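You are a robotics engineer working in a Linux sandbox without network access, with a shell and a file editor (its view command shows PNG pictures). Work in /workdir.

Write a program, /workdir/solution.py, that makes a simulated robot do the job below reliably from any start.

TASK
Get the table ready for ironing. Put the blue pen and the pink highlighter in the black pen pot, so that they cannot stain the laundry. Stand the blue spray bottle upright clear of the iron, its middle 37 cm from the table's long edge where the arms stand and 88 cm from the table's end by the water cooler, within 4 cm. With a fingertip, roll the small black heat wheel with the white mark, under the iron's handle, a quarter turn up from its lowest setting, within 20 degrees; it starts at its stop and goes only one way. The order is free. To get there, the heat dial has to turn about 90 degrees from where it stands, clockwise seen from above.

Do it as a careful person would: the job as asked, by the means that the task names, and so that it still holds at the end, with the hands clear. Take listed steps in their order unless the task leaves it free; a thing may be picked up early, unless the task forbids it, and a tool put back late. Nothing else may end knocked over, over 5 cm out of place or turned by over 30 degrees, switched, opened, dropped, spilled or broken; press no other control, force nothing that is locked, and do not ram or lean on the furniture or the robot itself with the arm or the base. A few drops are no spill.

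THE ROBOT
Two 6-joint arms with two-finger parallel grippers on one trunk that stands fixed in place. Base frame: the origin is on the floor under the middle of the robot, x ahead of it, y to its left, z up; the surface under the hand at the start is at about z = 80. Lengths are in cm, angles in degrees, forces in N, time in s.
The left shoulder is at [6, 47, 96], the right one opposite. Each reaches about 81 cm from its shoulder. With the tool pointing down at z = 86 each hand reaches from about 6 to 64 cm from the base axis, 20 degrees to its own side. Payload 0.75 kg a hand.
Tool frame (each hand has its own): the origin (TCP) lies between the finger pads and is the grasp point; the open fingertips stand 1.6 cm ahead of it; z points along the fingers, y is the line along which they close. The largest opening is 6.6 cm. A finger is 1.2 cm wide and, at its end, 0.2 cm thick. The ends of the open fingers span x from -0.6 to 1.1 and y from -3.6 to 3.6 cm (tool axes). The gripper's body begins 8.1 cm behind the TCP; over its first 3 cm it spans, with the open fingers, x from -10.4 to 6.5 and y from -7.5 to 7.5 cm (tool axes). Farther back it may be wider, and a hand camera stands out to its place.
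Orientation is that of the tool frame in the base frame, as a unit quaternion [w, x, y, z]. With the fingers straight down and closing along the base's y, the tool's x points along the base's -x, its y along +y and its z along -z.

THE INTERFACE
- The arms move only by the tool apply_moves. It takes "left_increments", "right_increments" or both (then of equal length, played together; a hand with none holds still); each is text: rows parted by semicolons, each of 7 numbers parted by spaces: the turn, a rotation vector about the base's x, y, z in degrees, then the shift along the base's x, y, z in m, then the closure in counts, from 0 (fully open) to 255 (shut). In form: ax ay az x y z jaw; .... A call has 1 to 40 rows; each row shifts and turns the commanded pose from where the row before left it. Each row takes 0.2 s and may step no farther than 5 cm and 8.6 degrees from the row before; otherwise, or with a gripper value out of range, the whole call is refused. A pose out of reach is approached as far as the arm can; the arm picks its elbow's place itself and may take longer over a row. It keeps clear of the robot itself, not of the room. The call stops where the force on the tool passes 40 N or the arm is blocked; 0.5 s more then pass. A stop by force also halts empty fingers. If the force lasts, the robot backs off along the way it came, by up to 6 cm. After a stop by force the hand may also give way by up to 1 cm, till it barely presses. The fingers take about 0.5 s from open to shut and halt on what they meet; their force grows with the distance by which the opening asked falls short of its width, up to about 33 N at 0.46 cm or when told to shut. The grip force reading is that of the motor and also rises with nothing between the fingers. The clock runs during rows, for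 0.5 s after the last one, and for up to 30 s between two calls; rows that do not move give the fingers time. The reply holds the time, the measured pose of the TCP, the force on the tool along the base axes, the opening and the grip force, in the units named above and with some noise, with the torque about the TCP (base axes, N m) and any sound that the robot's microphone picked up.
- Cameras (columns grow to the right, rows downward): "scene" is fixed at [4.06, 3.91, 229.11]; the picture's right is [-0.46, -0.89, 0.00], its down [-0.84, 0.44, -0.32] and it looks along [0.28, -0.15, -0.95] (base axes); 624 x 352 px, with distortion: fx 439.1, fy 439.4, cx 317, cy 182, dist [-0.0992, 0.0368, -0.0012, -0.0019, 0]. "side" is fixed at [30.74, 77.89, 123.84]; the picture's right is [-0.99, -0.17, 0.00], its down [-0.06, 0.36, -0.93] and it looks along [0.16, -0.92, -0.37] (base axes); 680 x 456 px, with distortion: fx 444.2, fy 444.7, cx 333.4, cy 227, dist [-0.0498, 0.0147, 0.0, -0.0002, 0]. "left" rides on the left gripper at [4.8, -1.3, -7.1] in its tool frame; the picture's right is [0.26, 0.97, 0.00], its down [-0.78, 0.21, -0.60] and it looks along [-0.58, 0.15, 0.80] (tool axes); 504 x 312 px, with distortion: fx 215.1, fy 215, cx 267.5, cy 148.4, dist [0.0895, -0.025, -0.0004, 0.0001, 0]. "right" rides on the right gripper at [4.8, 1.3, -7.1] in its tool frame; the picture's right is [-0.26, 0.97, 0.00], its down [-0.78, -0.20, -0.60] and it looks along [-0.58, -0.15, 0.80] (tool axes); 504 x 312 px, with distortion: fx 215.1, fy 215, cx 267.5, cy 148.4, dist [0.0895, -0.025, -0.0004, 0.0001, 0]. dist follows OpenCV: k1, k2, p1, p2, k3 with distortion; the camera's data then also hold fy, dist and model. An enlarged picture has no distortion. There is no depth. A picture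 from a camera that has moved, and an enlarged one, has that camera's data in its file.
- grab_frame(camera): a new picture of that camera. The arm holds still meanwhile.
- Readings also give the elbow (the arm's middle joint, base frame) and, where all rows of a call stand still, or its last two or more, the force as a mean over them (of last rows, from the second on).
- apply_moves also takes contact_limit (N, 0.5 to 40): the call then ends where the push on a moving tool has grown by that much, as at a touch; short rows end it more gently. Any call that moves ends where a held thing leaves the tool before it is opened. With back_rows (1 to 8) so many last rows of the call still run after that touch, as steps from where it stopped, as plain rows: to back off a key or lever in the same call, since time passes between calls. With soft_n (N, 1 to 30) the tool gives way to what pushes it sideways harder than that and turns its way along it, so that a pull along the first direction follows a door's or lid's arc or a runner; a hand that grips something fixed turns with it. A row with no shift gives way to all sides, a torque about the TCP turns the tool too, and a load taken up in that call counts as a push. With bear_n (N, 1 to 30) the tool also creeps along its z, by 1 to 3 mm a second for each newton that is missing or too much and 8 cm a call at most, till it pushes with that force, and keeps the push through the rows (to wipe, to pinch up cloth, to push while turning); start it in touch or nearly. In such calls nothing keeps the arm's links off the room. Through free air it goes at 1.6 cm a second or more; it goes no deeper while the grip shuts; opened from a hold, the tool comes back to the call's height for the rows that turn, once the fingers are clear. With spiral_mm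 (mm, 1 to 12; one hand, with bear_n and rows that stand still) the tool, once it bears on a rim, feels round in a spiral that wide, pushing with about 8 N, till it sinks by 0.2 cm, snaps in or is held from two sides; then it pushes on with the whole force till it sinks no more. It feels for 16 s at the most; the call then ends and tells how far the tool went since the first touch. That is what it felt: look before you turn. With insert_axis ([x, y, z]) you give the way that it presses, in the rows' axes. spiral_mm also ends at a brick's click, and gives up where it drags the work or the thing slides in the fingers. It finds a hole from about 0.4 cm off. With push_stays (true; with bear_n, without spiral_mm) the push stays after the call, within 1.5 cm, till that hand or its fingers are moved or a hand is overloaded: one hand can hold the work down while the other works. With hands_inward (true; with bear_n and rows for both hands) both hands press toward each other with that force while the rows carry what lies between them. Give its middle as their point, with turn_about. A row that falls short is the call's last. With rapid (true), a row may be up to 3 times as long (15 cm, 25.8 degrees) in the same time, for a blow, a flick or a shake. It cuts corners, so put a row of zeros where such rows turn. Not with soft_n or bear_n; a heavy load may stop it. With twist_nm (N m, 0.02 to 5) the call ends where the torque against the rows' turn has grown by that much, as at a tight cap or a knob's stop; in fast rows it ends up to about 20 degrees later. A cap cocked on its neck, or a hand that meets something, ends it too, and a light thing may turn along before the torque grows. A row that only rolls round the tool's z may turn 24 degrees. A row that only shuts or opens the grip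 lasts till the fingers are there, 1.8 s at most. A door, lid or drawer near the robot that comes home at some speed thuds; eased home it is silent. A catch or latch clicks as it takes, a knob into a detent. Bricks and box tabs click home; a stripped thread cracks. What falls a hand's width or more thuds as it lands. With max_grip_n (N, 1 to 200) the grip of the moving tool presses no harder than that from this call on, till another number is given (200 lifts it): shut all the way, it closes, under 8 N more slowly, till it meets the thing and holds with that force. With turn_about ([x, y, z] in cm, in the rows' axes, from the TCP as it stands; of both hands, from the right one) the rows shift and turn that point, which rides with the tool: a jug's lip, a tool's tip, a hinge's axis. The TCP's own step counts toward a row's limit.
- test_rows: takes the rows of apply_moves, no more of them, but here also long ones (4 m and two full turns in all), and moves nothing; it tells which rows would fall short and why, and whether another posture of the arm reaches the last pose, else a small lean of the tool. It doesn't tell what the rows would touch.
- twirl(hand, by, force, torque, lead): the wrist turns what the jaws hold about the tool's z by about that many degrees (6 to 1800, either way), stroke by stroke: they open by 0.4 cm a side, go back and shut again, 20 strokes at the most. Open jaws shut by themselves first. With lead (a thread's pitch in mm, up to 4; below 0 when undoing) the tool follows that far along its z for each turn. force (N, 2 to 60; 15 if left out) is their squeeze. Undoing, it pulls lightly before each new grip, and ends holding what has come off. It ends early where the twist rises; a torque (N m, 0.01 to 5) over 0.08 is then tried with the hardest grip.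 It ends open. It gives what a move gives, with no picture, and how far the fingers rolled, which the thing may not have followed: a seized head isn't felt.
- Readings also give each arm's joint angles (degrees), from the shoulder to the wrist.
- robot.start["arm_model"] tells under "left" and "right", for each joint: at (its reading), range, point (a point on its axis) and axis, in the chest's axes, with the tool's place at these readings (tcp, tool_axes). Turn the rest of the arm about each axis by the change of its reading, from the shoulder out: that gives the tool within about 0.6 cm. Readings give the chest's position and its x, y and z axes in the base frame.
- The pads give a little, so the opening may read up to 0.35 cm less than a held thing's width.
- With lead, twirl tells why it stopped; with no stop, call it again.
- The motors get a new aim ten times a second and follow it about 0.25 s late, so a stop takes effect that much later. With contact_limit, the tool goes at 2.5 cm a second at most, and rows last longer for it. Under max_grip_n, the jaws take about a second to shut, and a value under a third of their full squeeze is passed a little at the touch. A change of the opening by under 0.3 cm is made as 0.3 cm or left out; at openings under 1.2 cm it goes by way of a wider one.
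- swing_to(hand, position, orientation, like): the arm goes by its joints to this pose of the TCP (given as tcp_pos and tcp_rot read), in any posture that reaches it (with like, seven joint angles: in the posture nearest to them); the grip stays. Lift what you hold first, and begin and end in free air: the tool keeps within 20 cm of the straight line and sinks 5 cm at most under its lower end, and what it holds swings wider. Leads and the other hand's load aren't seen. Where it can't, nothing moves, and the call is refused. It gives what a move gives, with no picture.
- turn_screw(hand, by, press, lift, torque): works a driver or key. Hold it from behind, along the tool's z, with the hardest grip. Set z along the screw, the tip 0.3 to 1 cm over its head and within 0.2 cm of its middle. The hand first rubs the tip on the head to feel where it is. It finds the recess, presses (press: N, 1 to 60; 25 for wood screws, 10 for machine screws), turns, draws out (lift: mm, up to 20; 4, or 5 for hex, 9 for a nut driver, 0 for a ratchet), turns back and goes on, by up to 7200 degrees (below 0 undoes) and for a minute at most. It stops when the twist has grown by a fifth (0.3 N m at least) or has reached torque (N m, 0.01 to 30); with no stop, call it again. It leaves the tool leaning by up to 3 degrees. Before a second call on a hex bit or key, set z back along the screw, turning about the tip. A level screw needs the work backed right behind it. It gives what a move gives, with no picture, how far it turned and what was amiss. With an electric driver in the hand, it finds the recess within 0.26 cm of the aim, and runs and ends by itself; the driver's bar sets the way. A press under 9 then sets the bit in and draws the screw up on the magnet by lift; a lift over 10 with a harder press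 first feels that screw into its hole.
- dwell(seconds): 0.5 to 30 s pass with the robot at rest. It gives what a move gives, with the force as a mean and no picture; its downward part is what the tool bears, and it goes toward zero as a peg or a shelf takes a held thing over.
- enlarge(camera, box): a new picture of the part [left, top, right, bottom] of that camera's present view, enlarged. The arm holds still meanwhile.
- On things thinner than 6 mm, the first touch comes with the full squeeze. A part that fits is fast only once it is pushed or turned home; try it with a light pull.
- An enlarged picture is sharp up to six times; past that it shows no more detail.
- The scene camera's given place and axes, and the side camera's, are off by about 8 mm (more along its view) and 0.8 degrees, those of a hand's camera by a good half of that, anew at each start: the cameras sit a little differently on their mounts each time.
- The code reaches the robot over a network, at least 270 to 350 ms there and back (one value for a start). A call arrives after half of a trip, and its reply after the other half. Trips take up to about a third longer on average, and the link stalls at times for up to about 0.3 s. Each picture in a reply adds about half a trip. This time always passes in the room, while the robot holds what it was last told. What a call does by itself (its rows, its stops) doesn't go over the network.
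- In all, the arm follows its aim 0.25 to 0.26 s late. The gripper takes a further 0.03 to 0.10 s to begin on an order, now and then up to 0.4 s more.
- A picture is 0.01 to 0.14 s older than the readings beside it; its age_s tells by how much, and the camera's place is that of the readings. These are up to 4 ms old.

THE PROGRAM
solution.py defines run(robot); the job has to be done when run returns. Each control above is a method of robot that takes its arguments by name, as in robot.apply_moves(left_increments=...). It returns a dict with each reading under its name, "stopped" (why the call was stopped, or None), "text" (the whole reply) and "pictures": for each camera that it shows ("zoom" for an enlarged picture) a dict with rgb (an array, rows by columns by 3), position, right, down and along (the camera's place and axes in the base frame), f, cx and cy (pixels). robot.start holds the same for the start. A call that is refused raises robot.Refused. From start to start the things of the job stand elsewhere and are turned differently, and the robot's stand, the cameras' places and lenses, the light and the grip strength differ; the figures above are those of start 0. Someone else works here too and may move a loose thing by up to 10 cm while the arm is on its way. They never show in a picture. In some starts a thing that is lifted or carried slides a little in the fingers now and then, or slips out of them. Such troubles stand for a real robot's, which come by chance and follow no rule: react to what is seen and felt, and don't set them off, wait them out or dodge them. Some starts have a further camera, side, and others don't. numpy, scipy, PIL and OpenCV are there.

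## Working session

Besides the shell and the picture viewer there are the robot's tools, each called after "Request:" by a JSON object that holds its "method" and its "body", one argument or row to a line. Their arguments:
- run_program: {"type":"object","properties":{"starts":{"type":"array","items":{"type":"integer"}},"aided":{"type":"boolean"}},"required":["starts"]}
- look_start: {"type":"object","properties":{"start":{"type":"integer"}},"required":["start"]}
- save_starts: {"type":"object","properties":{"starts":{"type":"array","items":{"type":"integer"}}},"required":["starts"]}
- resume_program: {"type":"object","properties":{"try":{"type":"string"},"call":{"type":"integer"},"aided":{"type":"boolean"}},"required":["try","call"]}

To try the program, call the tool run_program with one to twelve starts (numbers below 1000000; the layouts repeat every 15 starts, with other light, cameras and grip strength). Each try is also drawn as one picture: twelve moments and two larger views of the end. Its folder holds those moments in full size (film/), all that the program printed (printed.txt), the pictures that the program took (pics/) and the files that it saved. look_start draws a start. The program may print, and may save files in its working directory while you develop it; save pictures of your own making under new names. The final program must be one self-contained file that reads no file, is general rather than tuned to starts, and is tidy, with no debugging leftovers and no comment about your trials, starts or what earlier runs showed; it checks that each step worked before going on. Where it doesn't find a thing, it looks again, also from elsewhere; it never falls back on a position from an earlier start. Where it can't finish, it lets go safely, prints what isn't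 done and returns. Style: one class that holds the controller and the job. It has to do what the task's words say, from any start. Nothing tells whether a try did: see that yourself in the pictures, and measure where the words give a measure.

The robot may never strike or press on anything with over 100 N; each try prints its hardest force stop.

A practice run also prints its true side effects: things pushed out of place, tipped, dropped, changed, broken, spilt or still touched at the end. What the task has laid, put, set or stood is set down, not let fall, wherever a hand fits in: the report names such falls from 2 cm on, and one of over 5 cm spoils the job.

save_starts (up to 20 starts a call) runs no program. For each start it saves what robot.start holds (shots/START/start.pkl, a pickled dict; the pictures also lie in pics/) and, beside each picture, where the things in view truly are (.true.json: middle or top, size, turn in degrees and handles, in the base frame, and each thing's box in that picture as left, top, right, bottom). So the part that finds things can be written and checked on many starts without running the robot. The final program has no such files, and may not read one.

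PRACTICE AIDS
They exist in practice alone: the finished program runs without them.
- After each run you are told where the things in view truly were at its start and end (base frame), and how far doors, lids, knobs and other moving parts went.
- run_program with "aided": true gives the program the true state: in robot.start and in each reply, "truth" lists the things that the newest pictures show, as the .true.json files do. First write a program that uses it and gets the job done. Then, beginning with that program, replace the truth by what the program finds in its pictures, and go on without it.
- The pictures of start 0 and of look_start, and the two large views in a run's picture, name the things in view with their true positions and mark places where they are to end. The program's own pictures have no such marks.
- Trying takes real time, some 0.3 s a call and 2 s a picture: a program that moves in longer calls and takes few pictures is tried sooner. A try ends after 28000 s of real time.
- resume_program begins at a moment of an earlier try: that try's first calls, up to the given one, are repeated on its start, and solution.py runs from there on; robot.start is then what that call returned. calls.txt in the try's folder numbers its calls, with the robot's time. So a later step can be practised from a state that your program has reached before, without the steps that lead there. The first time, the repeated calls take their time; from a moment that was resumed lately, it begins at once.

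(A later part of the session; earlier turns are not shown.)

View /workdir/v/a.png

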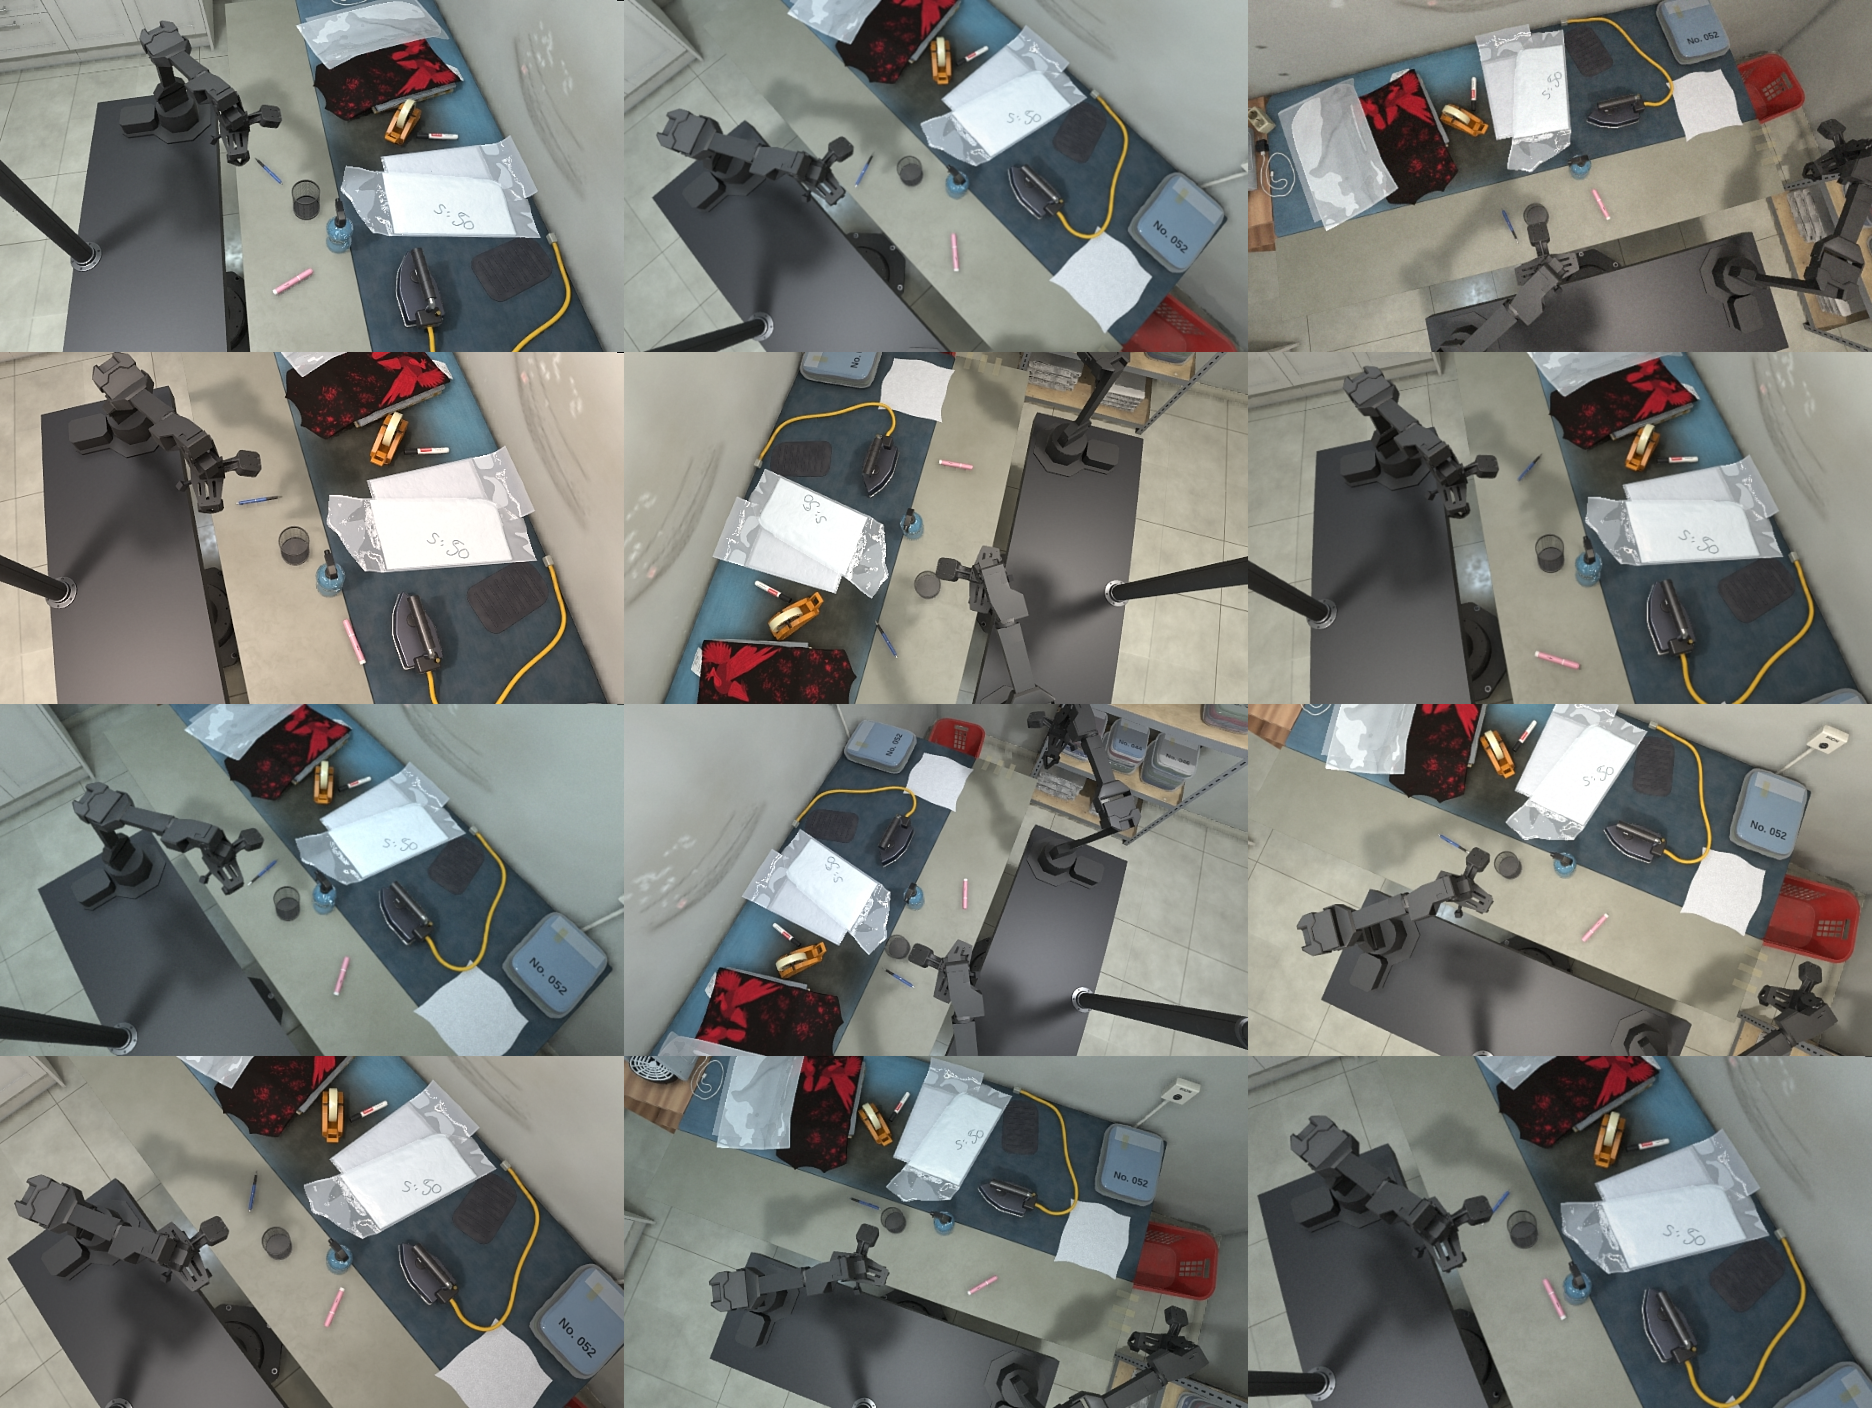

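View /workdir/v/b.png

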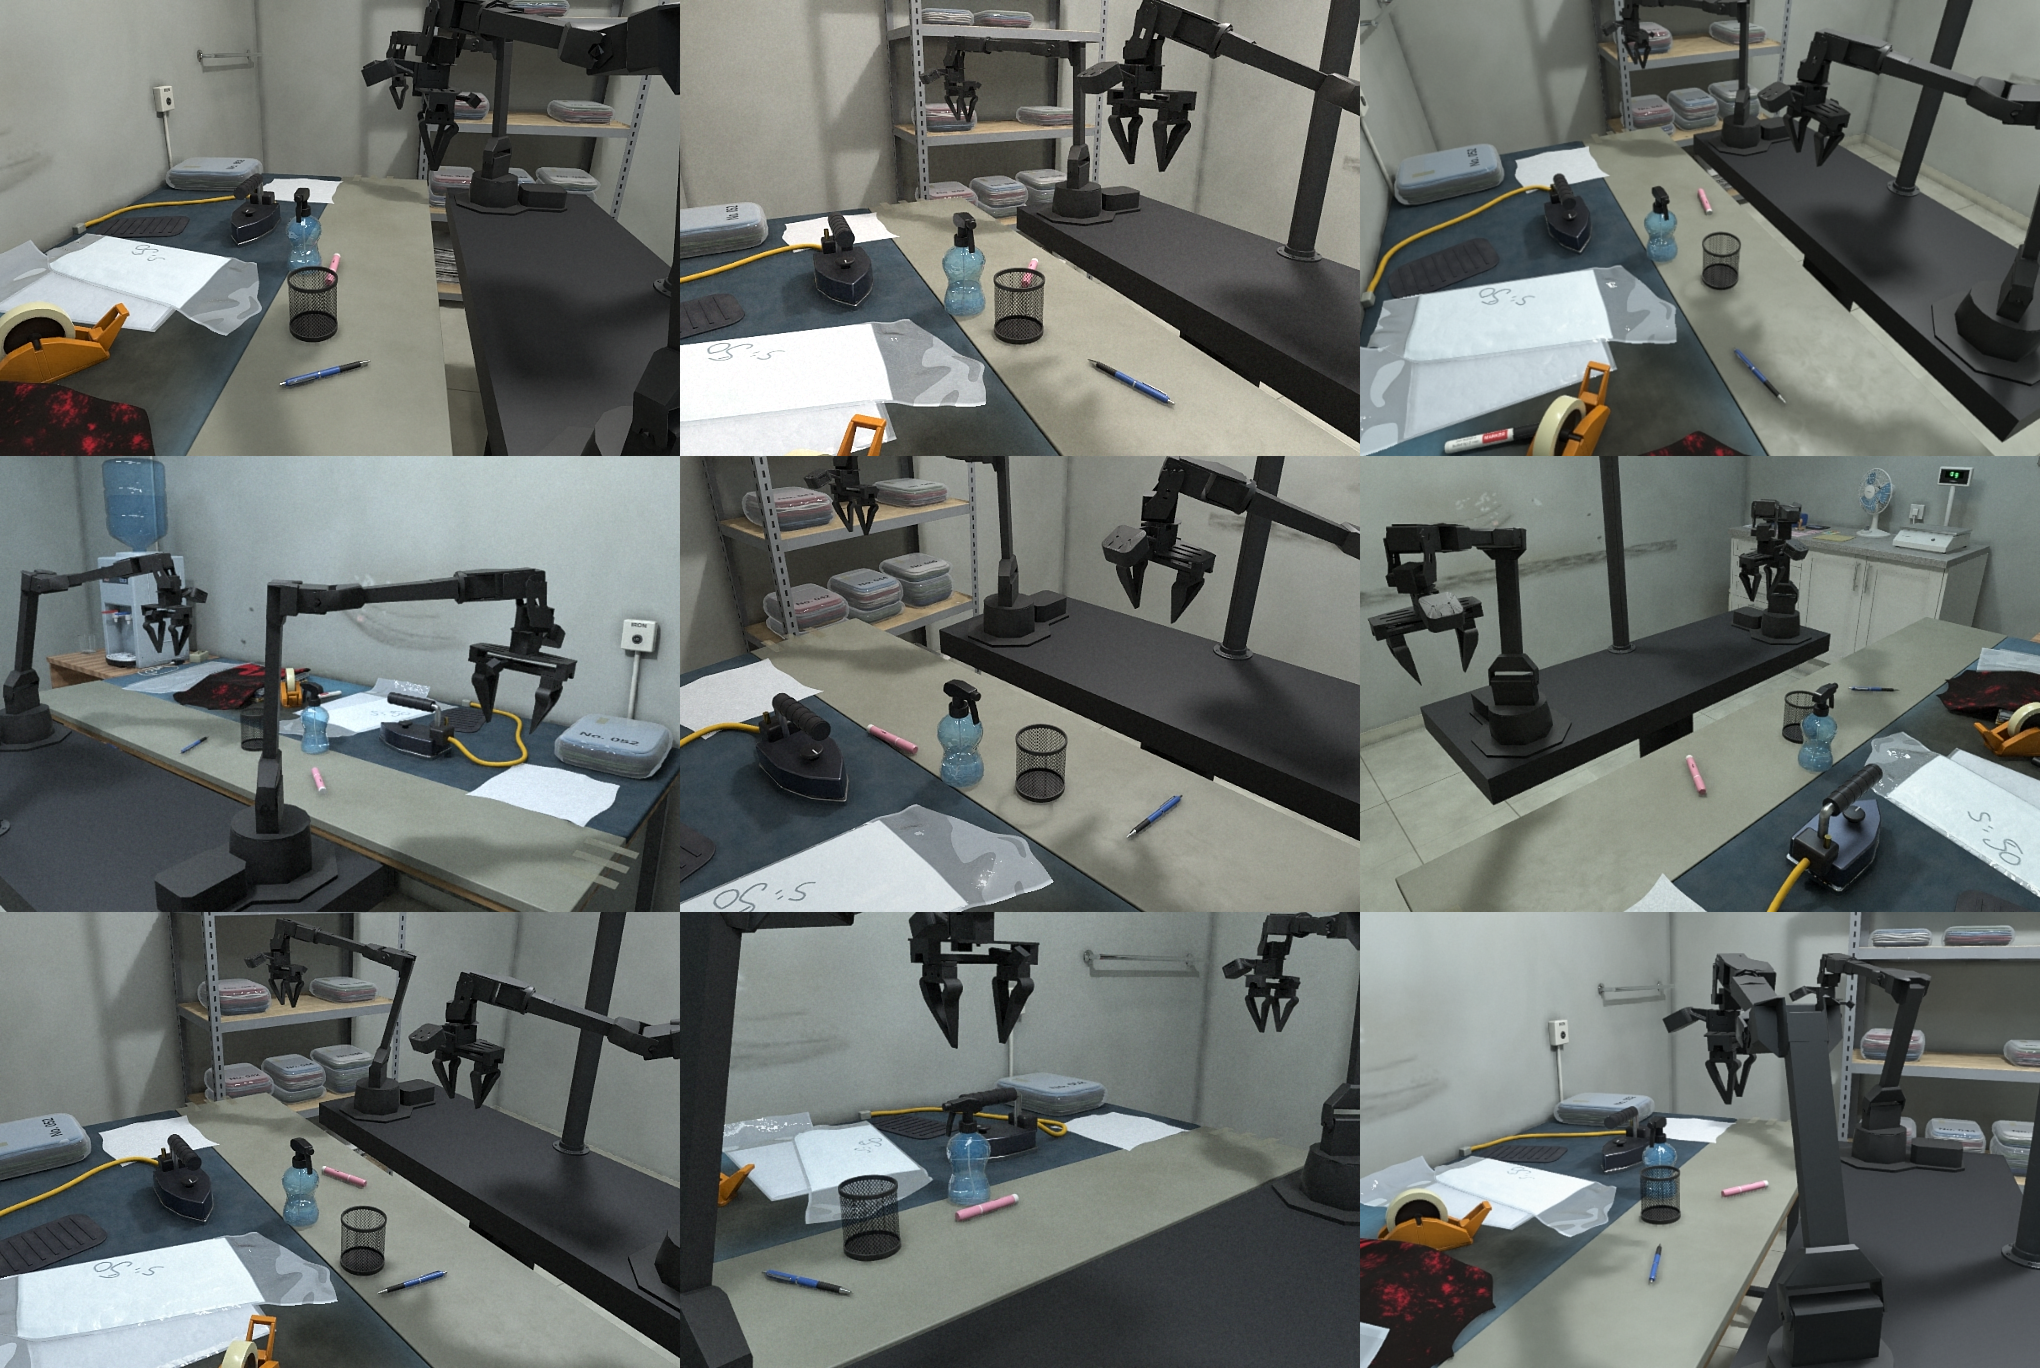

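```bash
cd /workdir; python -c "
import cv2,numpy as np,json
ims=[cv2.imread(f'shots/{s}/pics/000_{c}.png') for s,c in [(0,'left'),(1,'left'),(7,'left'),(0,'right'),(9,'right'),(11,'right')]]
cv2.imwrite(f'v/a.png',np.vstack([np.hstack(ims[i:i+3]) for i in range(0,6,3)]))
out=[]
for s in [1,5,7,9,15,19]:
    im=cv2.imread(f'shots/{s}/pics/000_side.png')
    t=[t for t in json.load(open(f'shots/{s}/pics/000_side.true.json'))['things'] if t['name']=='heat dial'][0]
    b=t['box'];cx,cy=(b[0]+b[2])//2,(b[1]+b[3])//2
    c=cv2.getRectSubPix(im,(130,130),(cx,cy))
    c=(255*(c/255.)**0.6).astype(np.uint8)
    out.append(cv2.resize(c,None,fx=4,fy=4,interpolation=cv2.INTER_CUBIC))
cv2.imwrite(f'v/b.png',np.vstack([np.hstack(out[i:i+3]) for i in range(0,6,3)]))
"
```

```text
(no output)
```

View /workdir/v/a.png

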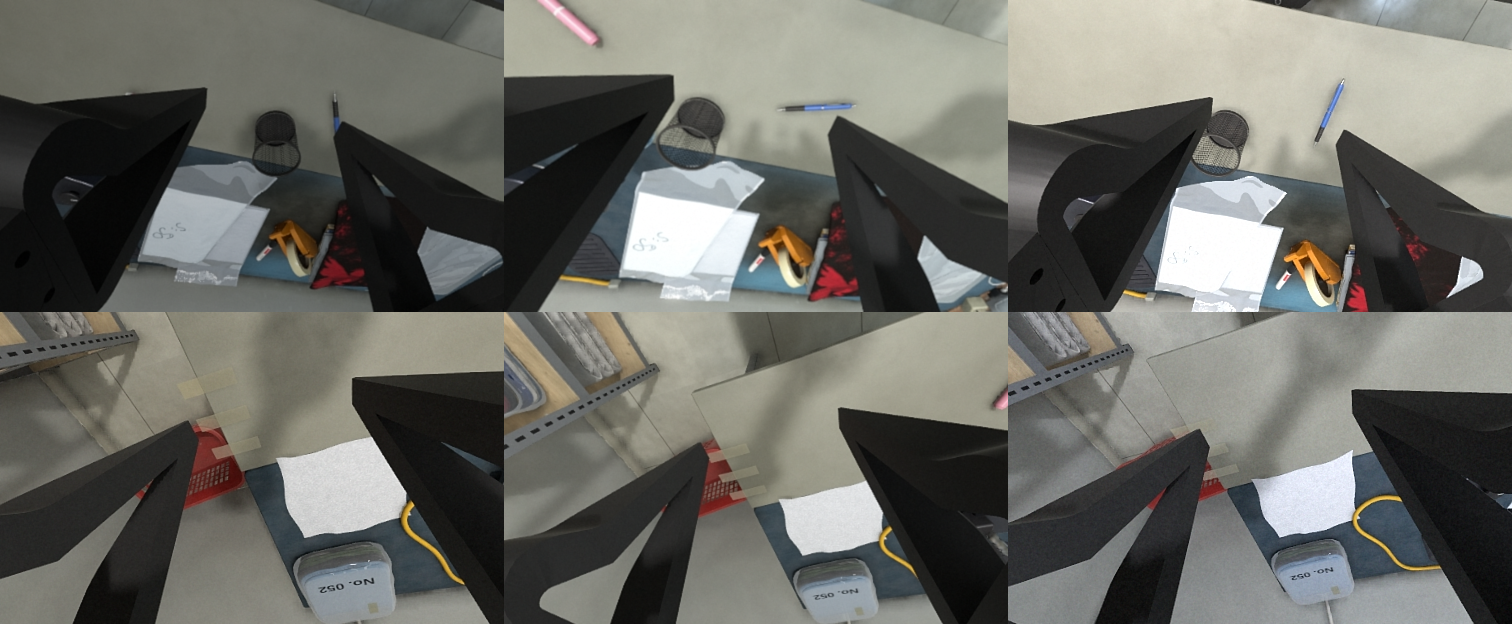

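View /workdir/v/b.png

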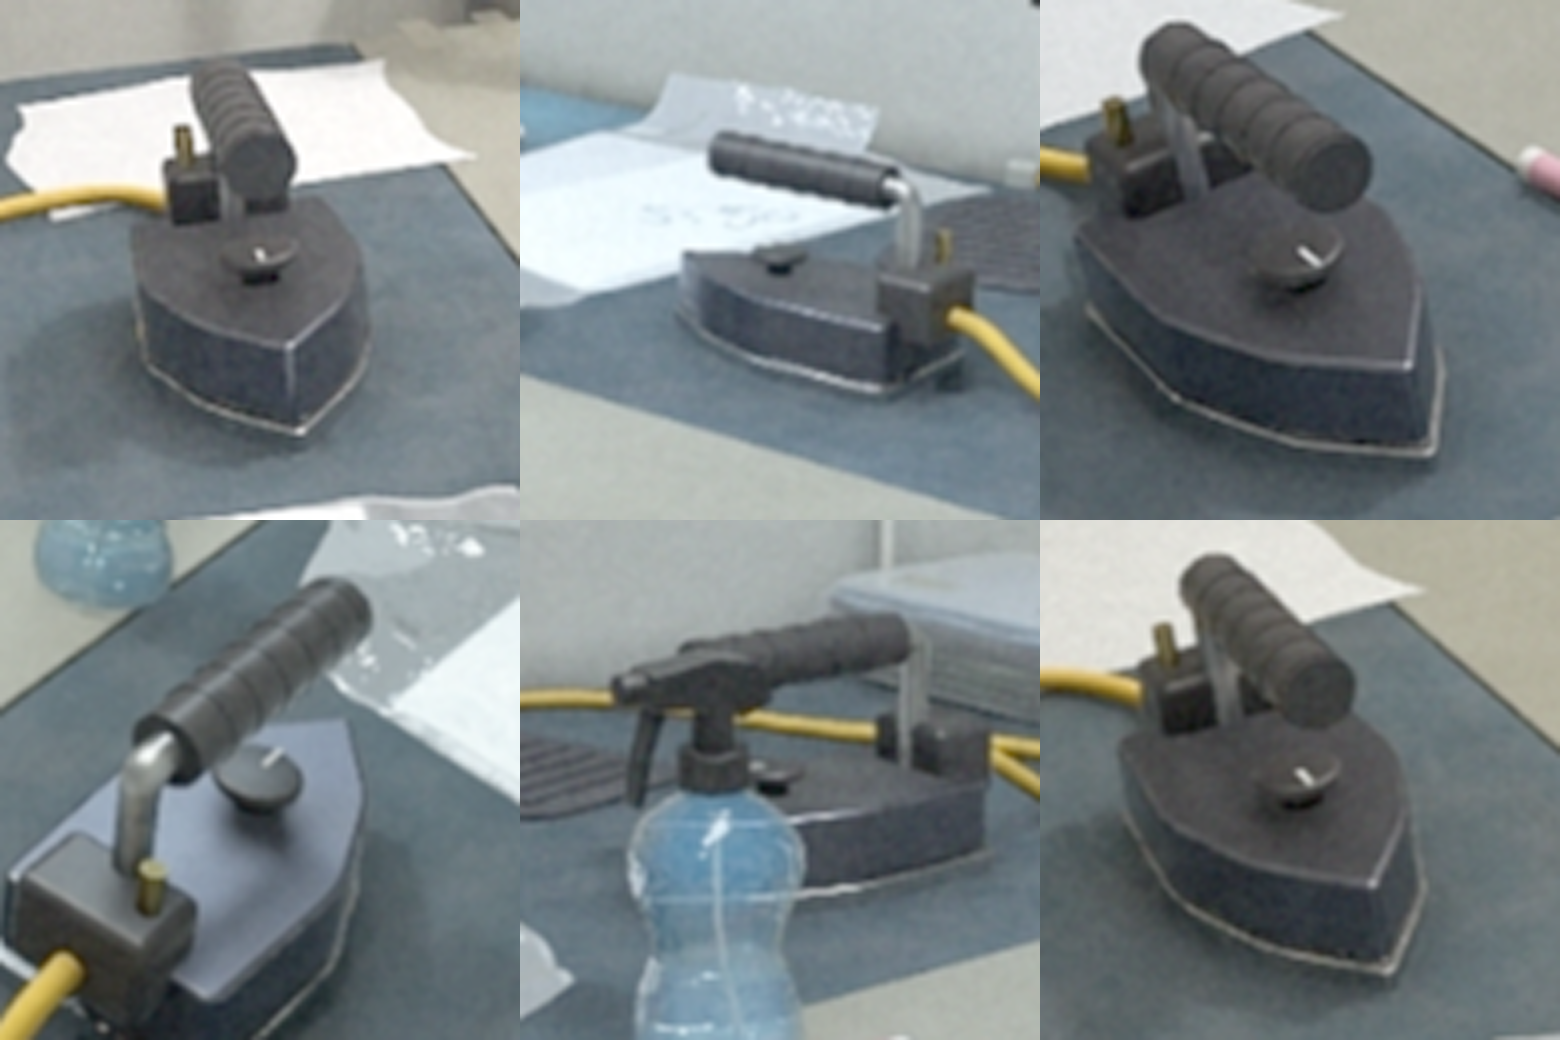

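```bash
cd /workdir; mkdir -p dev; cat > dev/base0.py <<'E'
import pickle, time
import numpy as np, cv2
from scipy.spatial.transform import Rotation as Rot, Slerp

def q2R(q): return Rot.from_quat([q[1],q[2],q[3],q[0]]).as_matrix()
def toolR(az, pitch, roll=0.0):
    """az: heading of the tool z; pitch: degrees below the horizon; roll 0: tool x down / towards the robot"""
    a,p=np.radians(az),np.radians(pitch)
    z=np.array([np.cos(a)*np.cos(p),np.sin(a)*np.cos(p),-np.sin(p)])
    y=np.array([-np.sin(a),np.cos(a),0]); x=np.cross(y,z)
    return np.stack([x,y,z],1)@Rot.from_euler('z',roll,degrees=True).as_matrix()

class X:
    def __init__(s,robot):
        s.robot=robot; s.last=robot.start; s.log=[]
        s.cmd={h:s.pose(h) for h in('left','right')}; s.jaw={'left':0,'right':0}
        s.keep('start',robot.start)
    def keep(s,tag,r):
        d={k:v for k,v in r.items() if k!='pictures'}
        d['pictures']={c:dict(p) for c,p in r.get('pictures',{}).items()}
        d['tag']=tag; d['cmd']={h:(c[0].copy(),c[1].copy()) for h,c in s.cmd.items()}
        s.log.append(d)
        if 'left_tcp_pos' in r: s.last=r
        return r
    def save(s): pickle.dump(s.log,open('log.pkl','wb'))
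    def pose(s,h): return np.array(s.last[h+'_tcp_pos'],float),q2R(s.last[h+'_tcp_rot'])
    def rows(s,h,p,R,jaw,step=3.0,turn=6.0):
        p0,R0=s.cmd[h]; rv=Rot.from_matrix(R@R0.T).as_rotvec(degrees=True); d=np.asarray(p,float)-p0
        n=int(max(1,np.ceil(np.linalg.norm(d)/step),np.ceil(np.linalg.norm(rv)/turn)))
        return [' '.join('%.5f'%v for v in [*(rv/n),*(d/n/100)])+' %d'%jaw]*n
    def move(s,h,p=None,R=None,jaw=None,step=3.0,turn=6.0,hold=0,tag='',**kw):
        p=s.cmd[h][0] if p is None else np.asarray(p,float); R=s.cmd[h][1] if R is None else R
        jaw=s.jaw[h] if jaw is None else jaw; s.jaw[h]=jaw
        rows=s.rows(h,p,R,jaw,step,turn)+['0 0 0 0 0 0 %d'%jaw]*hold
        for i in range(0,len(rows),40):
            r=s.robot.apply_moves(**{h+'_increments':';'.join(rows[i:i+40])},**kw)
            if r['stopped']: break
        s.cmd[h]=(p,R); s.keep('move '+tag,r)
        pm,Rm=s.pose(h)
        print('move',h,tag,'t',r['time'],'cmd',p.round(2),'err',(pm-p).round(2),'rot',Rot.from_matrix(Rm@R.T).as_rotvec(degrees=True).round(1),'F',r[h+'_wrist_force'],'w',r[h+'_gripper_width'],r[h+'_grasp_force'],'q',r[h+'_joint angles'],'stop',r['stopped'],list(r.get('pictures',{})))
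        return r
    def grab(s,c,tag=''): return s.keep('grab '+c+' '+tag,s.robot.grab_frame(camera=c))
    def zoom(s,c,box,tag=''): return s.keep('zoom '+c+' '+tag,s.robot.enlarge(camera=c,box=[int(v) for v in box]))
def project(P,pic):
    P=np.atleast_2d(P)-pic['position']; x=P@pic['right']/(P@pic['along']); y=P@pic['down']/(P@pic['along'])
    k1,k2,p1,p2,k3=pic.get('dist',np.zeros(5)); r2=x*x+y*y; g=1+k1*r2+k2*r2*r2+k3*r2**3
    return np.stack([pic['f']*(x*g+2*p1*x*y+p2*(r2+2*x*x))+pic['cx'],pic.get('fy',pic['f'])*(y*g+p1*(r2+2*y*y)+2*p2*x*y)+pic['cy']],1)
E
cat > dev/e1.py <<'E'
def run(robot):
    s=X(robot)
    try:
        T={t['name']:t for t in robot.start['truth']} if isinstance(robot.start['truth'],list) else robot.start['truth']
        print(type(robot.start['truth']), list(T))
        print([m for m in dir(robot) if not m.startswith('_')])
        D=np.array(T['heat dial']['centre']); B=np.array(T['blue spray bottle']['centre'])
        for c in ('side','scene'):
            pic=robot.start['pictures'][c]
            for P,w in((D+[0,-3,1],60),(B+[0,0,2],60)):
                u,v=project(P,pic)[0]
                r=s.zoom(c,[u-w,v-w*.75,u+w,v+w*.75]); print(r['text']); print({k:(v if k!='rgb' else v.shape) for k,v in r['pictures']['zoom'].items()})
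        r=s.move('right',jaw=255,hold=3); print(r['text'])
        r=s.grab('right'); print(r['text'])
        for i in range(3): s.move('right',hold=1)
        s.move('right',[40,-40,105],toolR(15,90))
        for i in range(3): s.move('right',hold=1)
        for dx in (0.3,0.3,0.3,0.3,-0.3,-0.3,-0.3,-0.3): s.move('right',s.cmd['right'][0]+[dx,0,0],hold=1)
        for dx in (0.3,0.3,0.3,0.3,-0.3,-0.3,-0.3,-0.3): s.move('right',s.cmd['right'][0]+[0,dx,0],hold=1)
        for dx in (0.3,0.3,0.3,0.3,-0.3,-0.3,-0.3,-0.3): s.move('right',s.cmd['right'][0]+[0,0,dx],hold=1)
        s.grab('right')
        az=np.degrees(np.arctan2(D[1]+47,D[0]-6))
        for pitch,roll,back in((60,0,14),(45,90,12),(45,170,12),(45,170,6)):
            R=toolR(az,pitch,roll)
            s.move('right',D-R[:,2]*back+[-2,0,0],R)
            s.grab('right'); s.grab('side')
        s.zoom('right',[168,100,336,204])
        s.zoom('right',[0,0,504,312])
    finally: s.save()
E
cat dev/base0.py dev/e1.py > solution.py
```

```text
(no output)
```

Request:
{"method": "run_program", "body": {
  "starts": [7],
  "aided": true
}}

```text
start 7: the program ran to its end; ended at 67 s after 52 calls; force stops 0; side effects: none; picture: runs/002_start7/film.png
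truly, at the start (base frame, cm): heat dial middle [69.0, -31.0, 86.3], turned to 0.0 degrees (shut 0.0, open 210.0); pen middle [37.8, 14.4, 80.5], turned -5.0 degrees; pen pot middle [44.2, -3.4, 84.9], turned -83.0 degrees; highlighter middle [53.3, -31.8, 80.8], turned 97.0 degrees; blue spray bottle middle [51.0, -15.0, 86.9], turned -90.0 degrees; packing table top [84.0, 7.0, 80.0], turned -90.0 degrees; trigger middle [51.0, -11.5, 94.3], turned to -0.0 degrees (shut 0.0, open 20.0); strip of tape middle [36.5, -89.8, 80.0], turned -90.0 degrees; spray head middle [51.0, -13.9, 89.5], turned -90.0 degrees; strip of tape middle [42.5, -89.8, 80.0], turned -90.0 degrees; strip of tape middle [48.5, -89.8, 80.0], turned -90.0 degrees
truly, at the end (base frame, cm): heat dial middle [69.0, -31.0, 86.3], turned to 0.0 degrees (shut 0.0, open 210.0); pen middle [37.8, 14.4, 80.5], turned -5.0 degrees; pen pot middle [44.2, -3.4, 84.9], turned -83.0 degrees; highlighter middle [53.3, -31.8, 80.8], turned 97.0 degrees; blue spray bottle middle [51.0, -15.0, 86.9], turned -90.0 degrees; packing table top [84.0, 7.0, 80.0], turned -90.0 degrees; black iron middle [69.0, -33.4, 87.0], turned 90.0 degrees; spray head middle [51.0, -13.9, 89.5], turned -90.0 degrees; trigger middle [51.0, -11.5, 94.3], turned to -0.0 degrees (shut 0.0, open 20.0); yellow iron cord middle [91.8, -48.4, 81.0]; pack of narrow bags middle [83.8, -8.1, 80.9], its own corners [[58.3, 11.2, 80.2], [61.5, -14.1, 80.8], [111.0, -23.9, 80.4], [112.3, -10.7, 80.6]], 100% lying open; iron rest middle [99.2, -31.0, 80.4], turned 14.0 degrees; creased handkerchief middle [65.8, -71.3, 80.1], its own corners [[51.8, -58.6, 80.1], [52.7, -83.4, 80.2], [78.2, -83.1, 80.1], [77.3, -58.2, 80.1]], 100% lying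 open; pack of wide bags middle [93.1, 1.2, 80.7], its own corners [[70.3, 12.8, 80.5], [69.8, -9.8, 80.4], [114.5, -10.3, 84.2], [114.7, 12.2, 84.1]], 100% lying open
truly, parts that move: heat dial turns from 0 (shut) to 210 (open) degrees: 0 at the start, 0 to 0 on the way, 0 at the end; trigger turns from 0 (shut) to 20 (open) degrees: -0 at the start, -0 to -0 on the way, -0 at the end
-0.9, 88.3, -1.5] stop None []
move right  t 36.6 cmd [ 40.  -39.7 105. ] err [ 0.13  0.22 -0.37] rot [-1.2  0.9 -0.1] F [10.0, 3.3, 2.1] w 0.0 22.6 q [13.0, -1.1, 0.0, 94.0, -0.9, 88.3, -1.9] stop None []
move right  t 37.9 cmd [ 40. -40. 105.] err [ 0.19  0.16 -0.4 ] rot [-1.2  0.9 -0.1] F [11.0, 3.6, 3.6] w 0.0 22.9 q [12.4, -1.1, 0.0, 94.0, -0.9, 88.3, -2.5] stop None []
move right  t 39.2 cmd [ 40.  -40.  105.3] err [ 0.09  0.14 -0.66] rot [-1.2  1.1 -0.1] F [0.9, 0.4, -7.0] w 0.0 22.2 q [12.4, -1.1, 0.0, 94.0, -0.9, 88.5, -2.5] stop None []
move right  t 40.6 cmd [ 40.  -40.  105.6] err [ 0.02  0.1  -0.79] rot [-1.3  1.3 -0.2] F [-2.3, 0.7, -9.6] w 0.0 23.0 q [12.4, -1.2, 0.0, 93.7, -0.9, 89.1, -2.5] stop None []
move right  t 42.0 cmd [ 40.  -40.  105.9] err [-0.02  0.1  -0.83] rot [-1.3  1.4 -0.2] F [-2.5, -0.6, -9.7] w 0.0 22.9 q [12.3, -1.2, 0.0, 93.3, -0.9, 89.7, -2.5] stop None []
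move right  t 43.4 cmd [ 40.  -40.  106.2] err [ 0.05  0.13 -0.74] rot [-1.3  1.2 -0.2] F [-3.3, -0.5, -10.4] w 0.0 23.4 q [12.3, -1.2, 0.0, 92.5, -1.0, 90.2, -2.5] stop None []
move right  t 44.7 cmd [ 40.  -40.  105.9] err [ 0.07  0.13 -0.4 ] rot [-1.2  1.1 -0.2] F [5.9, 0.6, 1.4] w 0.0 22.6 q [12.3, -1.2, 0.0, 92.5, -1.0, 90.2, -2.5] stop None []
move right  t 46.0 cmd [ 40.  -40.  105.6] err [ 0.11  0.13 -0.3 ] rot [-1.2  1.  -0.2] F [13.4, 3.2, 6.9] w 0.0 22.8 q [12.3, -1.3, 0.0, 92.9, -1.0, 89.6, -2.5] stop None []
move right  t 47.3 cmd [ 40.  -40.  105.3] err [ 0.15  0.13 -0.29] rot [-1.2  0.9 -0.2] F [13.6, 4.0, 7.4] w 0.0 22.6 q [12.3, -1.3, 0.0, 93.4, -1.0, 89.0, -2.5] stop None []
move right  t 48.7 cmd [ 40. -40. 105.] err [ 0.16  0.1  -0.17] rot [-1.2  0.9 -0.2] F [14.2, 3.8, 6.9] w 0.0 22.5 q [12.3, -1.3, 0.0, 93.9, -1.0, 88.5, -2.5] stop None []
move right  t 51.8 cmd [ 60.22 -32.72  98.42] err [-0.62 -0.22 -0.38] rot [-1.1  0.8 -0.4] F [-18.4, -5.7, -2.7] w 0.0 22.9 q [15.2, 21.3, 0.0, 80.8, -1.8, 49.0, 1.8] stop None []
move right  t 57.2 cmd [ 58.78 -33.09  94.79] err [-0.05  0.03 -1.67] rot [-1.5  3.2 -0.3] F [19.0, 3.8, -1.1] w 0.0 22.8 q [15.3, 18.3, 0.0, 100.8, -4.2, 19.4, 94.5] stop None []
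move right  t 62.2 cmd [ 58.78 -33.09  94.79] err [-0.14  0.18 -1.66] rot [-0.6  3.2  0.7] F [17.7, 4.4, -2.1] w 0.0 23.0 q [14.9, 18.1, 0.0, 101.1, 0.6, 19.0, 169.5] stop None []
move right  t 64.7 cmd [ 62.89 -32.04  90.54] err [-0.67 -0.02 -0.49] rot [-0.3  2.4  0.4] F [-16.6, -3.3, 1.5] w 0.0 23.6 q [14.8, 26.8, 0.0, 94.0, 0.5, 16.5, 169.8] stop None []
```

```bash
cd /workdir; ls runs runs/002_start7 runs/002_start7/pics; cut -c1-260 runs/002_start7/printed.txt | head -90; head -20 runs/002_start7/calls.txt | cut -c1-200
```

```text
runs:
002_start7

runs/002_start7:
calls.txt
film
film.png
log.pkl
pics
printed.txt
solution.py

runs/002_start7/pics:
000_left.json
000_left.png
000_right.json
000_right.png
000_scene.json
000_scene.png
000_side.json
000_side.png
001_zoom.json
001_zoom.png
002_zoom.json
002_zoom.png
003_zoom.json
003_zoom.png
004_zoom.json
004_zoom.png
006_right.json
006_right.png
046_right.json
046_right.png
049_right.json
049_right.png
050_side.json
050_side.png
053_right.json
053_right.png
054_side.json
054_side.png
057_right.json
057_right.png
058_side.json
058_side.png
060_right.json
060_right.png
061_side.json
061_side.png
062_zoom.json
062_zoom.png
063_zoom.json
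063_zoom.png
<class 'list'> ['heat dial', 'pen', 'pen pot', 'highlighter', 'blue spray bottle', 'packing table', 'trigger', 'strip of tape', 'spray head']
['Refused', 'start']
5.00 times; it has an f, cx and cy of its own
{'position': array([100.24,  43.51, 138.3 ]), 'right': array([-0.6919,  0.722 ,  0.    ]), 'down': array([ 0.343 ,  0.3287, -0.8799]), 'along': array([-0.6353, -0.6088, -0.4751]), 'f': 2811.8, 'cx': 1401.8, 'cy': -40.2, 'age_s': 0.059, 'rgb': (455, 680, 3)}
5.05 times; it has an f, cx and cy of its own
{'position': array([100.24,  43.51, 138.3 ]), 'right': array([-0.6919,  0.722 ,  0.    ]), 'down': array([ 0.343 ,  0.3287, -0.8799]), 'along': array([-0.6353, -0.6088, -0.4751]), 'f': 2840.8, 'cx': 600.5, 'cy': -0.1, 'age_s': 0.081, 'rgb': (455, 680, 3)}
3.74 times; it has an f, cx and cy of its own
{'position': array([ 39.67, -40.19, 198.47]), 'right': array([ 0.9669, -0.255 ,  0.    ]), 'down': array([-0.2407, -0.9126, -0.3305]), 'along': array([ 0.0843,  0.3196, -0.9438]), 'f': 1644.0, 'cx': -93.8, 'cy': -187.8, 'age_s': 0.057, 'rgb': (350, 624, 3)}
3.86 times; it has an f, cx and cy of its own
{'position': array([ 39.67, -40.19, 198.47]), 'right': array([ 0.9669, -0.255 ,  0.    ]), 'down': array([-0.2407, -0.9126, -0.3305]), 'along': array([ 0.0843,  0.3196, -0.9438]), 'f': 1696.2, 'cx': 245.2, 'cy': 19.1, 'age_s': 0.053, 'rgb': (350, 624, 3)}
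move right  t 4.6 cmd [ 27.11 -76.81 108.32] err [0.03 0.03 0.01] rot [ 0.1 -0.  -0. ] F [-4.0, 5.5, -5.9] w 0.0 22.8 q [-54.8, 2.7, 0.0, 82.3, 0.2, 97.2, -54.6] stop None []
time: 4.6
left_tcp_pos: [28.67, 4.72, 109.0]
left_tcp_rot: [-0.003, 0.001, 1.0, 0.006]
left_wrist_force: [1.9, -1.8, 2.3]
left_mean force: [1.25, -2.37, 2.2]
left_ft_torque: [0.1, 0.09, -0.02]
left_gripper_width: 6.61
left_grasp_force: 0.0
left_joint angles: [61.8, 29.2, 0.0, 41.9, 0.0, 109.6, 61.7]
left_elbow: [15.39, 29.5, 119.3]
right_tcp_pos: [27.14, -76.78, 108.33]
right_tcp_rot: [-0.01, 0.002, 1.0, 0.017]
right_wrist_force: [-4.0, 5.5, -5.9]
right_mean force: [-2.97, 4.52, -4.21]
right_ft_torque: [-0.29, -0.34, -0.01]
right_gripper_width: 0.0
right_grasp_force: 22.8
right_joint angles: [-54.8, 2.7, 0.0, 82.3, 0.2, 97.2, -54.6]
right_elbow: [10.29, -53.0, 125.7]
right joints allow a turn about the tool's z of: [230.0, -120.0]
chest position: [-0.03, -0.0, 95.99]
chest axes: [[1.0, 0.0, 0.0], [0.0, 1.0, 0.0], [0.0, 0.0, 1.0]]
taken
move right  t 6.5 cmd [ 27.11 -76.81 108.32] err [0.03 0.02 0.03] rot [ 0.1 -0.  -0. ] F [-4.0, 5.0, -5.0] w 0.0 23.5 q [-54.8, 2.8, 0.0, 82.2, 0.2, 97.2, -54.6] stop None []
move right  t 7.8 cmd [ 27.11 -76.81 108.32] err [0.04 0.02 0.04] rot [ 0.1 -0.   0.1] F [-3.0, 4.6, -3.5] w 0.0 23.4 q [-54.7, 2.8, 0.0, 82.2, 0.2, 97.2, -54.6] stop None []
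move right  t 9.2 cmd [ 27.11 -76.81 108.32] err [0.04 0.02 0.05] rot [ 0.1 -0.   0.1] F [-2.9, 4.2, -3.6] w 0.0 23.0 q [-54.7, 2.8, 0.0, 82.2, 0.2, 97.2, -54.6] stop None []
move right  t 12.9 cmd [ 40. -40. 105.] err [-0.49 -0.17  0.12] rot [-1.   0.3 -0.1] F [-14.0, -2.7, -5.7] w 0.0 22.6 q [12.0, -2.9, 0.0, 95.2, -0.8, 88.4, -2.9] stop None []
move right  t 14.1 cmd [ 40. -40. 105.] err [-0.41 -0.08  0.14] rot [-1.   0.3 -0.1] F [-12.9, -2.1, -6.2] w 0.0 23.1 q [12.2, -2.7, 0.0, 94.9, -0.9, 88.4, -2.8] stop None []
move right  t 15.4 cmd [ 40. -40. 105.] err [-0.38 -0.07  0.17] rot [-1.   0.2 -0.1] F [-12.1, -3.6, -4.2] w 0.0 23.0 q [12.2, -2.7, 0.0, 94.9, -0.9, 88.4, -2.8] stop None []
move right  t 16.8 cmd [ 40. -40. 105.] err [-0.34 -0.05  0.19] rot [-0.9  0.1 -0.1] F [-10.4, -2.8, -4.1] w 0.0 23.0 q [12.2, -2.7, 0.0, 94.8, -0.9, 88.4, -2.8] stop None []
move right  t 18.0 cmd [ 40.3 -40.  105. ] err [-0.5  -0.03  0.05] rot [-1.   0.3  0.1] F [-12.7, -2.4, -6.5] w 0.0 22.9 q [12.2, -2.3, 0.0, 94.5, -0.9, 88.4, -2.8] stop None []
move right  t 19.3 cmd [ 40.6 -40.  105. ] err [-0.37  0.07  0.06] rot [-1.   0.2  0.1] F [-14.2, -3.1, -6.8] w 0.0 23.0 q [12.2, -1.5, 0.0, 93.7, -0.9, 88.4, -2.8] stop None []
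move right  t 20.7 cmd [ 40.9 -40.  105. ] err [-0.36  0.12  0.08] rot [-0.9  0.1  0.1] F [-13.8, -2.0, -7.4] w 0.0 22.9 q [12.2, -1.0, 0.0, 93.1, -0.9, 88.4, -2.8] stop None []
move right  t 22.1 cmd [ 41.2 -40.  105. ] err [-0.34  0.09  0.1 ] rot [-0.9  0.1 -0.1] F [-15.6, -3.0, -8.4] w 0.0 22.8 q [12.0, -0.5, 0.0, 92.4, -0.9, 88.4, -2.9] stop None []
move right  t 23.5 cmd [ 40.9 -40.  105. ] err [-0.02  0.09  0.11] rot [-0.9  0.1 -0.1] F [0.0, -0.5, -0.1] w 0.0 23.0 q [12.0, -0.5, 0.0, 92.4, -0.9, 88.4, -2.9] stop None []
move right  t 24.8 cmd [ 40.6 -40.  105. ] err [ 0.14  0.07 -0.07] rot [-1.   0.3 -0.1] F [11.5, 1.3, 5.6] w 0.0 22.7 q [12.0, -0.5, 0.0, 92.7, -0.9, 88.4, -2.9] stop None []
move right  t 26.0 cmd [ 40.3 -40.  105. ] err [ 0.25  0.03 -0.34] rot [-1.2  0.9 -0.1] F [15.4, 2.4, 5.5] w 0.0 23.4 q [12.0, -0.5, 0.0, 93.3, -0.9, 88.4, -2.9] stop None []
move right  t 27.3 cmd [ 40. -40. 105.] err [ 0.24  0.04 -0.48] rot [-1.2  1.1  0.1] F [15.8, 2.8, 4.4] w 0.0 23.1 q [12.2, -0.9, 0.0, 94.0, -0.9, 88.3, -2.8] stop None []
move right  t 28.7 cmd [ 40.  -39.7 105. ] err [ 0.17  0.   -0.47] rot [-1.2  1.1 -0.1] F [12.3, 1.6, 2.7] w 0.0 22.9 q [12.6, -0.9, 0.0, 94.0, -0.9, 88.3, -2.4] stop None []
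move right  t 30.0 cmd [ 40.  -39.4 105. ] err [ 0.08  0.03 -0.48] rot [-1.2  1.1 -0.1] F [7.7, 1.3, -0.2] w 0.0 22.8 q [13.2, -1.0, 0.0, 94.0, -0.9, 88.3, -1.8] stop None []
move right  t 31.3 cmd [ 40.  -39.1 105. ] err [ 0.03  0.02 -0.44] rot [-1.2  1.   0.1] F [5.6, 0.0, -2.1] w 0.0 22.7 q [13.6, -1.0, 0.0, 94.0, -0.9, 88.3, -1.3] stop None []
move right  t 32.6 cmd [ 40.  -38.8 105. ] err [-0.04 -0.01 -0.42] rot [-1.2  1.   0.1] F [-0.2, -0.5, -3.4] w 0.0 22.7 q [14.1, -1.0, 0.0, 94.0, -0.9, 88.3, -0.9] stop None []
move right  t 33.9 cmd [ 40.  -39.1 105. ] err [ 0.03  0.16 -0.41] rot [-1.2  0.9 -0.1] F [4.2, 1.3, -1.2] w 0.0 23.0 q [13.9, -1.0, 0.0, 94.0, -0.9, 88.3, -1.0] stop None []
move right  t 35.3 cmd [ 40.  -39.4 105. ] err [ 0.07  0.18 -0.38] rot [-1.2  0.9 -0.1] F [7.8, 2.6, 0.7] w 0.0 23.6 q [13.4, -1.0, 0.0, 94.0, -0.9, 88.3, -1.5] stop None []
move right  t 36.6 cmd [ 40.  -39.7 105. ] err [ 0.13  0.22 -0.37] rot [-1.2  0.9 -0.1] F [10.0, 3.3, 2.1] w 0.0 22.6 q [13.0, -1.1, 0.0, 94.0, -0.9, 88.3, -1.9] stop None []
move right  t 37.9 cmd [ 40. -40. 105.] err [ 0.19  0.16 -0.4 ] rot [-1.2  0.9 -0.1] F [11.0, 3.6, 3.6] w 0.0 22.9 q [12.4, -1.1, 0.0, 94.0, -0.9, 88.3, -2.5] stop None []
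move right  t 39.2 cmd [ 40.  -40.  105.3] err [ 0.09  0.14 -0.66] rot [-1.2  1.1 -0.1] F [0.9, 0.4, -7.0] w 0.0 22.2 q [12.4, -1.1, 0.0, 94.0, -0.9, 88.5, -2.5] stop None []
move right  t 40.6 cmd [ 40.  -40.  105.6] err [ 0.02  0.1  -0.79] rot [-1.3  1.3 -0.2] F [-2.3, 0.7, -9.6] w 0.0 23.0 q [12.4, -1.2, 0.0, 93.7, -0.9, 89.1, -2.5] stop None []
move right  t 42.0 cmd [ 40.  -40.  105.9] err [-0.02  0.1  -0.83] rot [-1.3  1.4 -0.2] F [-2.5, -0.6, -9.7] w 0.0 22.9 q [12.3, -1.2, 0.0, 93.3, -0.9, 89.7, -2.5] stop None []
move right  t 43.4 cmd [ 40.  -40.  106.2] err [ 0.05  0.13 -0.74] rot [-1.3  1.2 -0.2] F [-3.3, -0.5, -10.4] w 0.0 23.4 q [12.3, -1.2, 0.0, 92.5, -1.0, 90.2, -2.5] stop None []
move right  t 44.7 cmd [ 40.  -40.  105.9] err [ 0.07  0.13 -0.4 ] rot [-1.2  1.1 -0.2] F [5.9, 0.6, 1.4] w 0.0 22.6 q [12.3, -1.2, 0.0, 92.5, -1.0, 90.2, -2.5] stop None []
move right  t 46.0 cmd [ 40.  -40.  105.6] err [ 0.11  0.13 -0.3 ] rot [-1.2  1.  -0.2] F [13.4, 3.2, 6.9] w 0.0 22.8 q [12.3, -1.3, 0.0, 92.9, -1.0, 89.6, -2.5] stop None []
move right  t 47.3 cmd [ 40.  -40.  105.3] err [ 0.15  0.13 -0.29] rot [-1.2  0.9 -0.2] F [13.6, 4.0, 7.4] w 0.0 22.6 q [12.3, -1.3, 0.0, 93.4, -1.0, 89.0, -2.5] stop None []
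move right  t 48.7 cmd [ 40. -40. 105.] err [ 0.16  0.1  -0.17] rot [-1.2  0.9 -0.2] F [14.2, 3.8, 6.9] w 0.0 22.5 q [12.3, -1.3, 0.0, 93.9, -1.0, 88.5, -2.5] stop None []
move right  t 51.8 cmd [ 60.22 -32.72  98.42] err [-0.62 -0.22 -0.38] rot [-1.1  0.8 -0.4] F [-18.4, -5.7, -2.7] w 0.0 22.9 q [15.2, 21.3, 0.0, 80.8, -1.8, 49.0, 1.8] stop None []
move right  t 57.2 cmd [ 58.78 -33.09  94.79] err [-0.05  0.03 -1.67] rot [-1.5  3.2 -0.3] F [19.0, 3.8, -1.1] w 0.0 22.8 q [15.3, 18.3, 0.0, 100.8, -4.2, 19.4, 94.5] stop None []
move right  t 62.2 cmd [ 58.78 -33.09  94.79] err [-0.14  0.18 -1.66] rot [-0.6  3.2  0.7] F [17.7, 4.4, -2.1] w 0.0 23.0 q [14.9, 18.1, 0.0, 101.1, 0.6, 19.0, 169.5] stop None []
move right  t 64.7 cmd [ 62.89 -32.04  90.54] err [-0.67 -0.02 -0.49] rot [-0.3  2.4  0.4] F [-16.6, -3.3, 1.5] w 0.0 23.6 q [14.8, 26.8, 0.0, 94.0, 0.5, 16.5, 169.8] stop None []
1 0.3 s enlarge
2 1.0 s enlarge
3 1.6 s enlarge
4 2.3 s enlarge
5 4.6 s apply_moves
6 5.0 s grab_frame
7 6.5 s apply_moves
8 7.8 s apply_moves
9 9.2 s apply_moves
10 12.9 s apply_moves
11 14.1 s apply_moves
12 15.4 s apply_moves
13 16.8 s apply_moves
14 18.0 s apply_moves
15 19.3 s apply_moves
16 20.7 s apply_moves
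17 22.1 s apply_moves
18 23.5 s apply_moves
19 24.8 s apply_moves
20 26.0 s apply_moves
```

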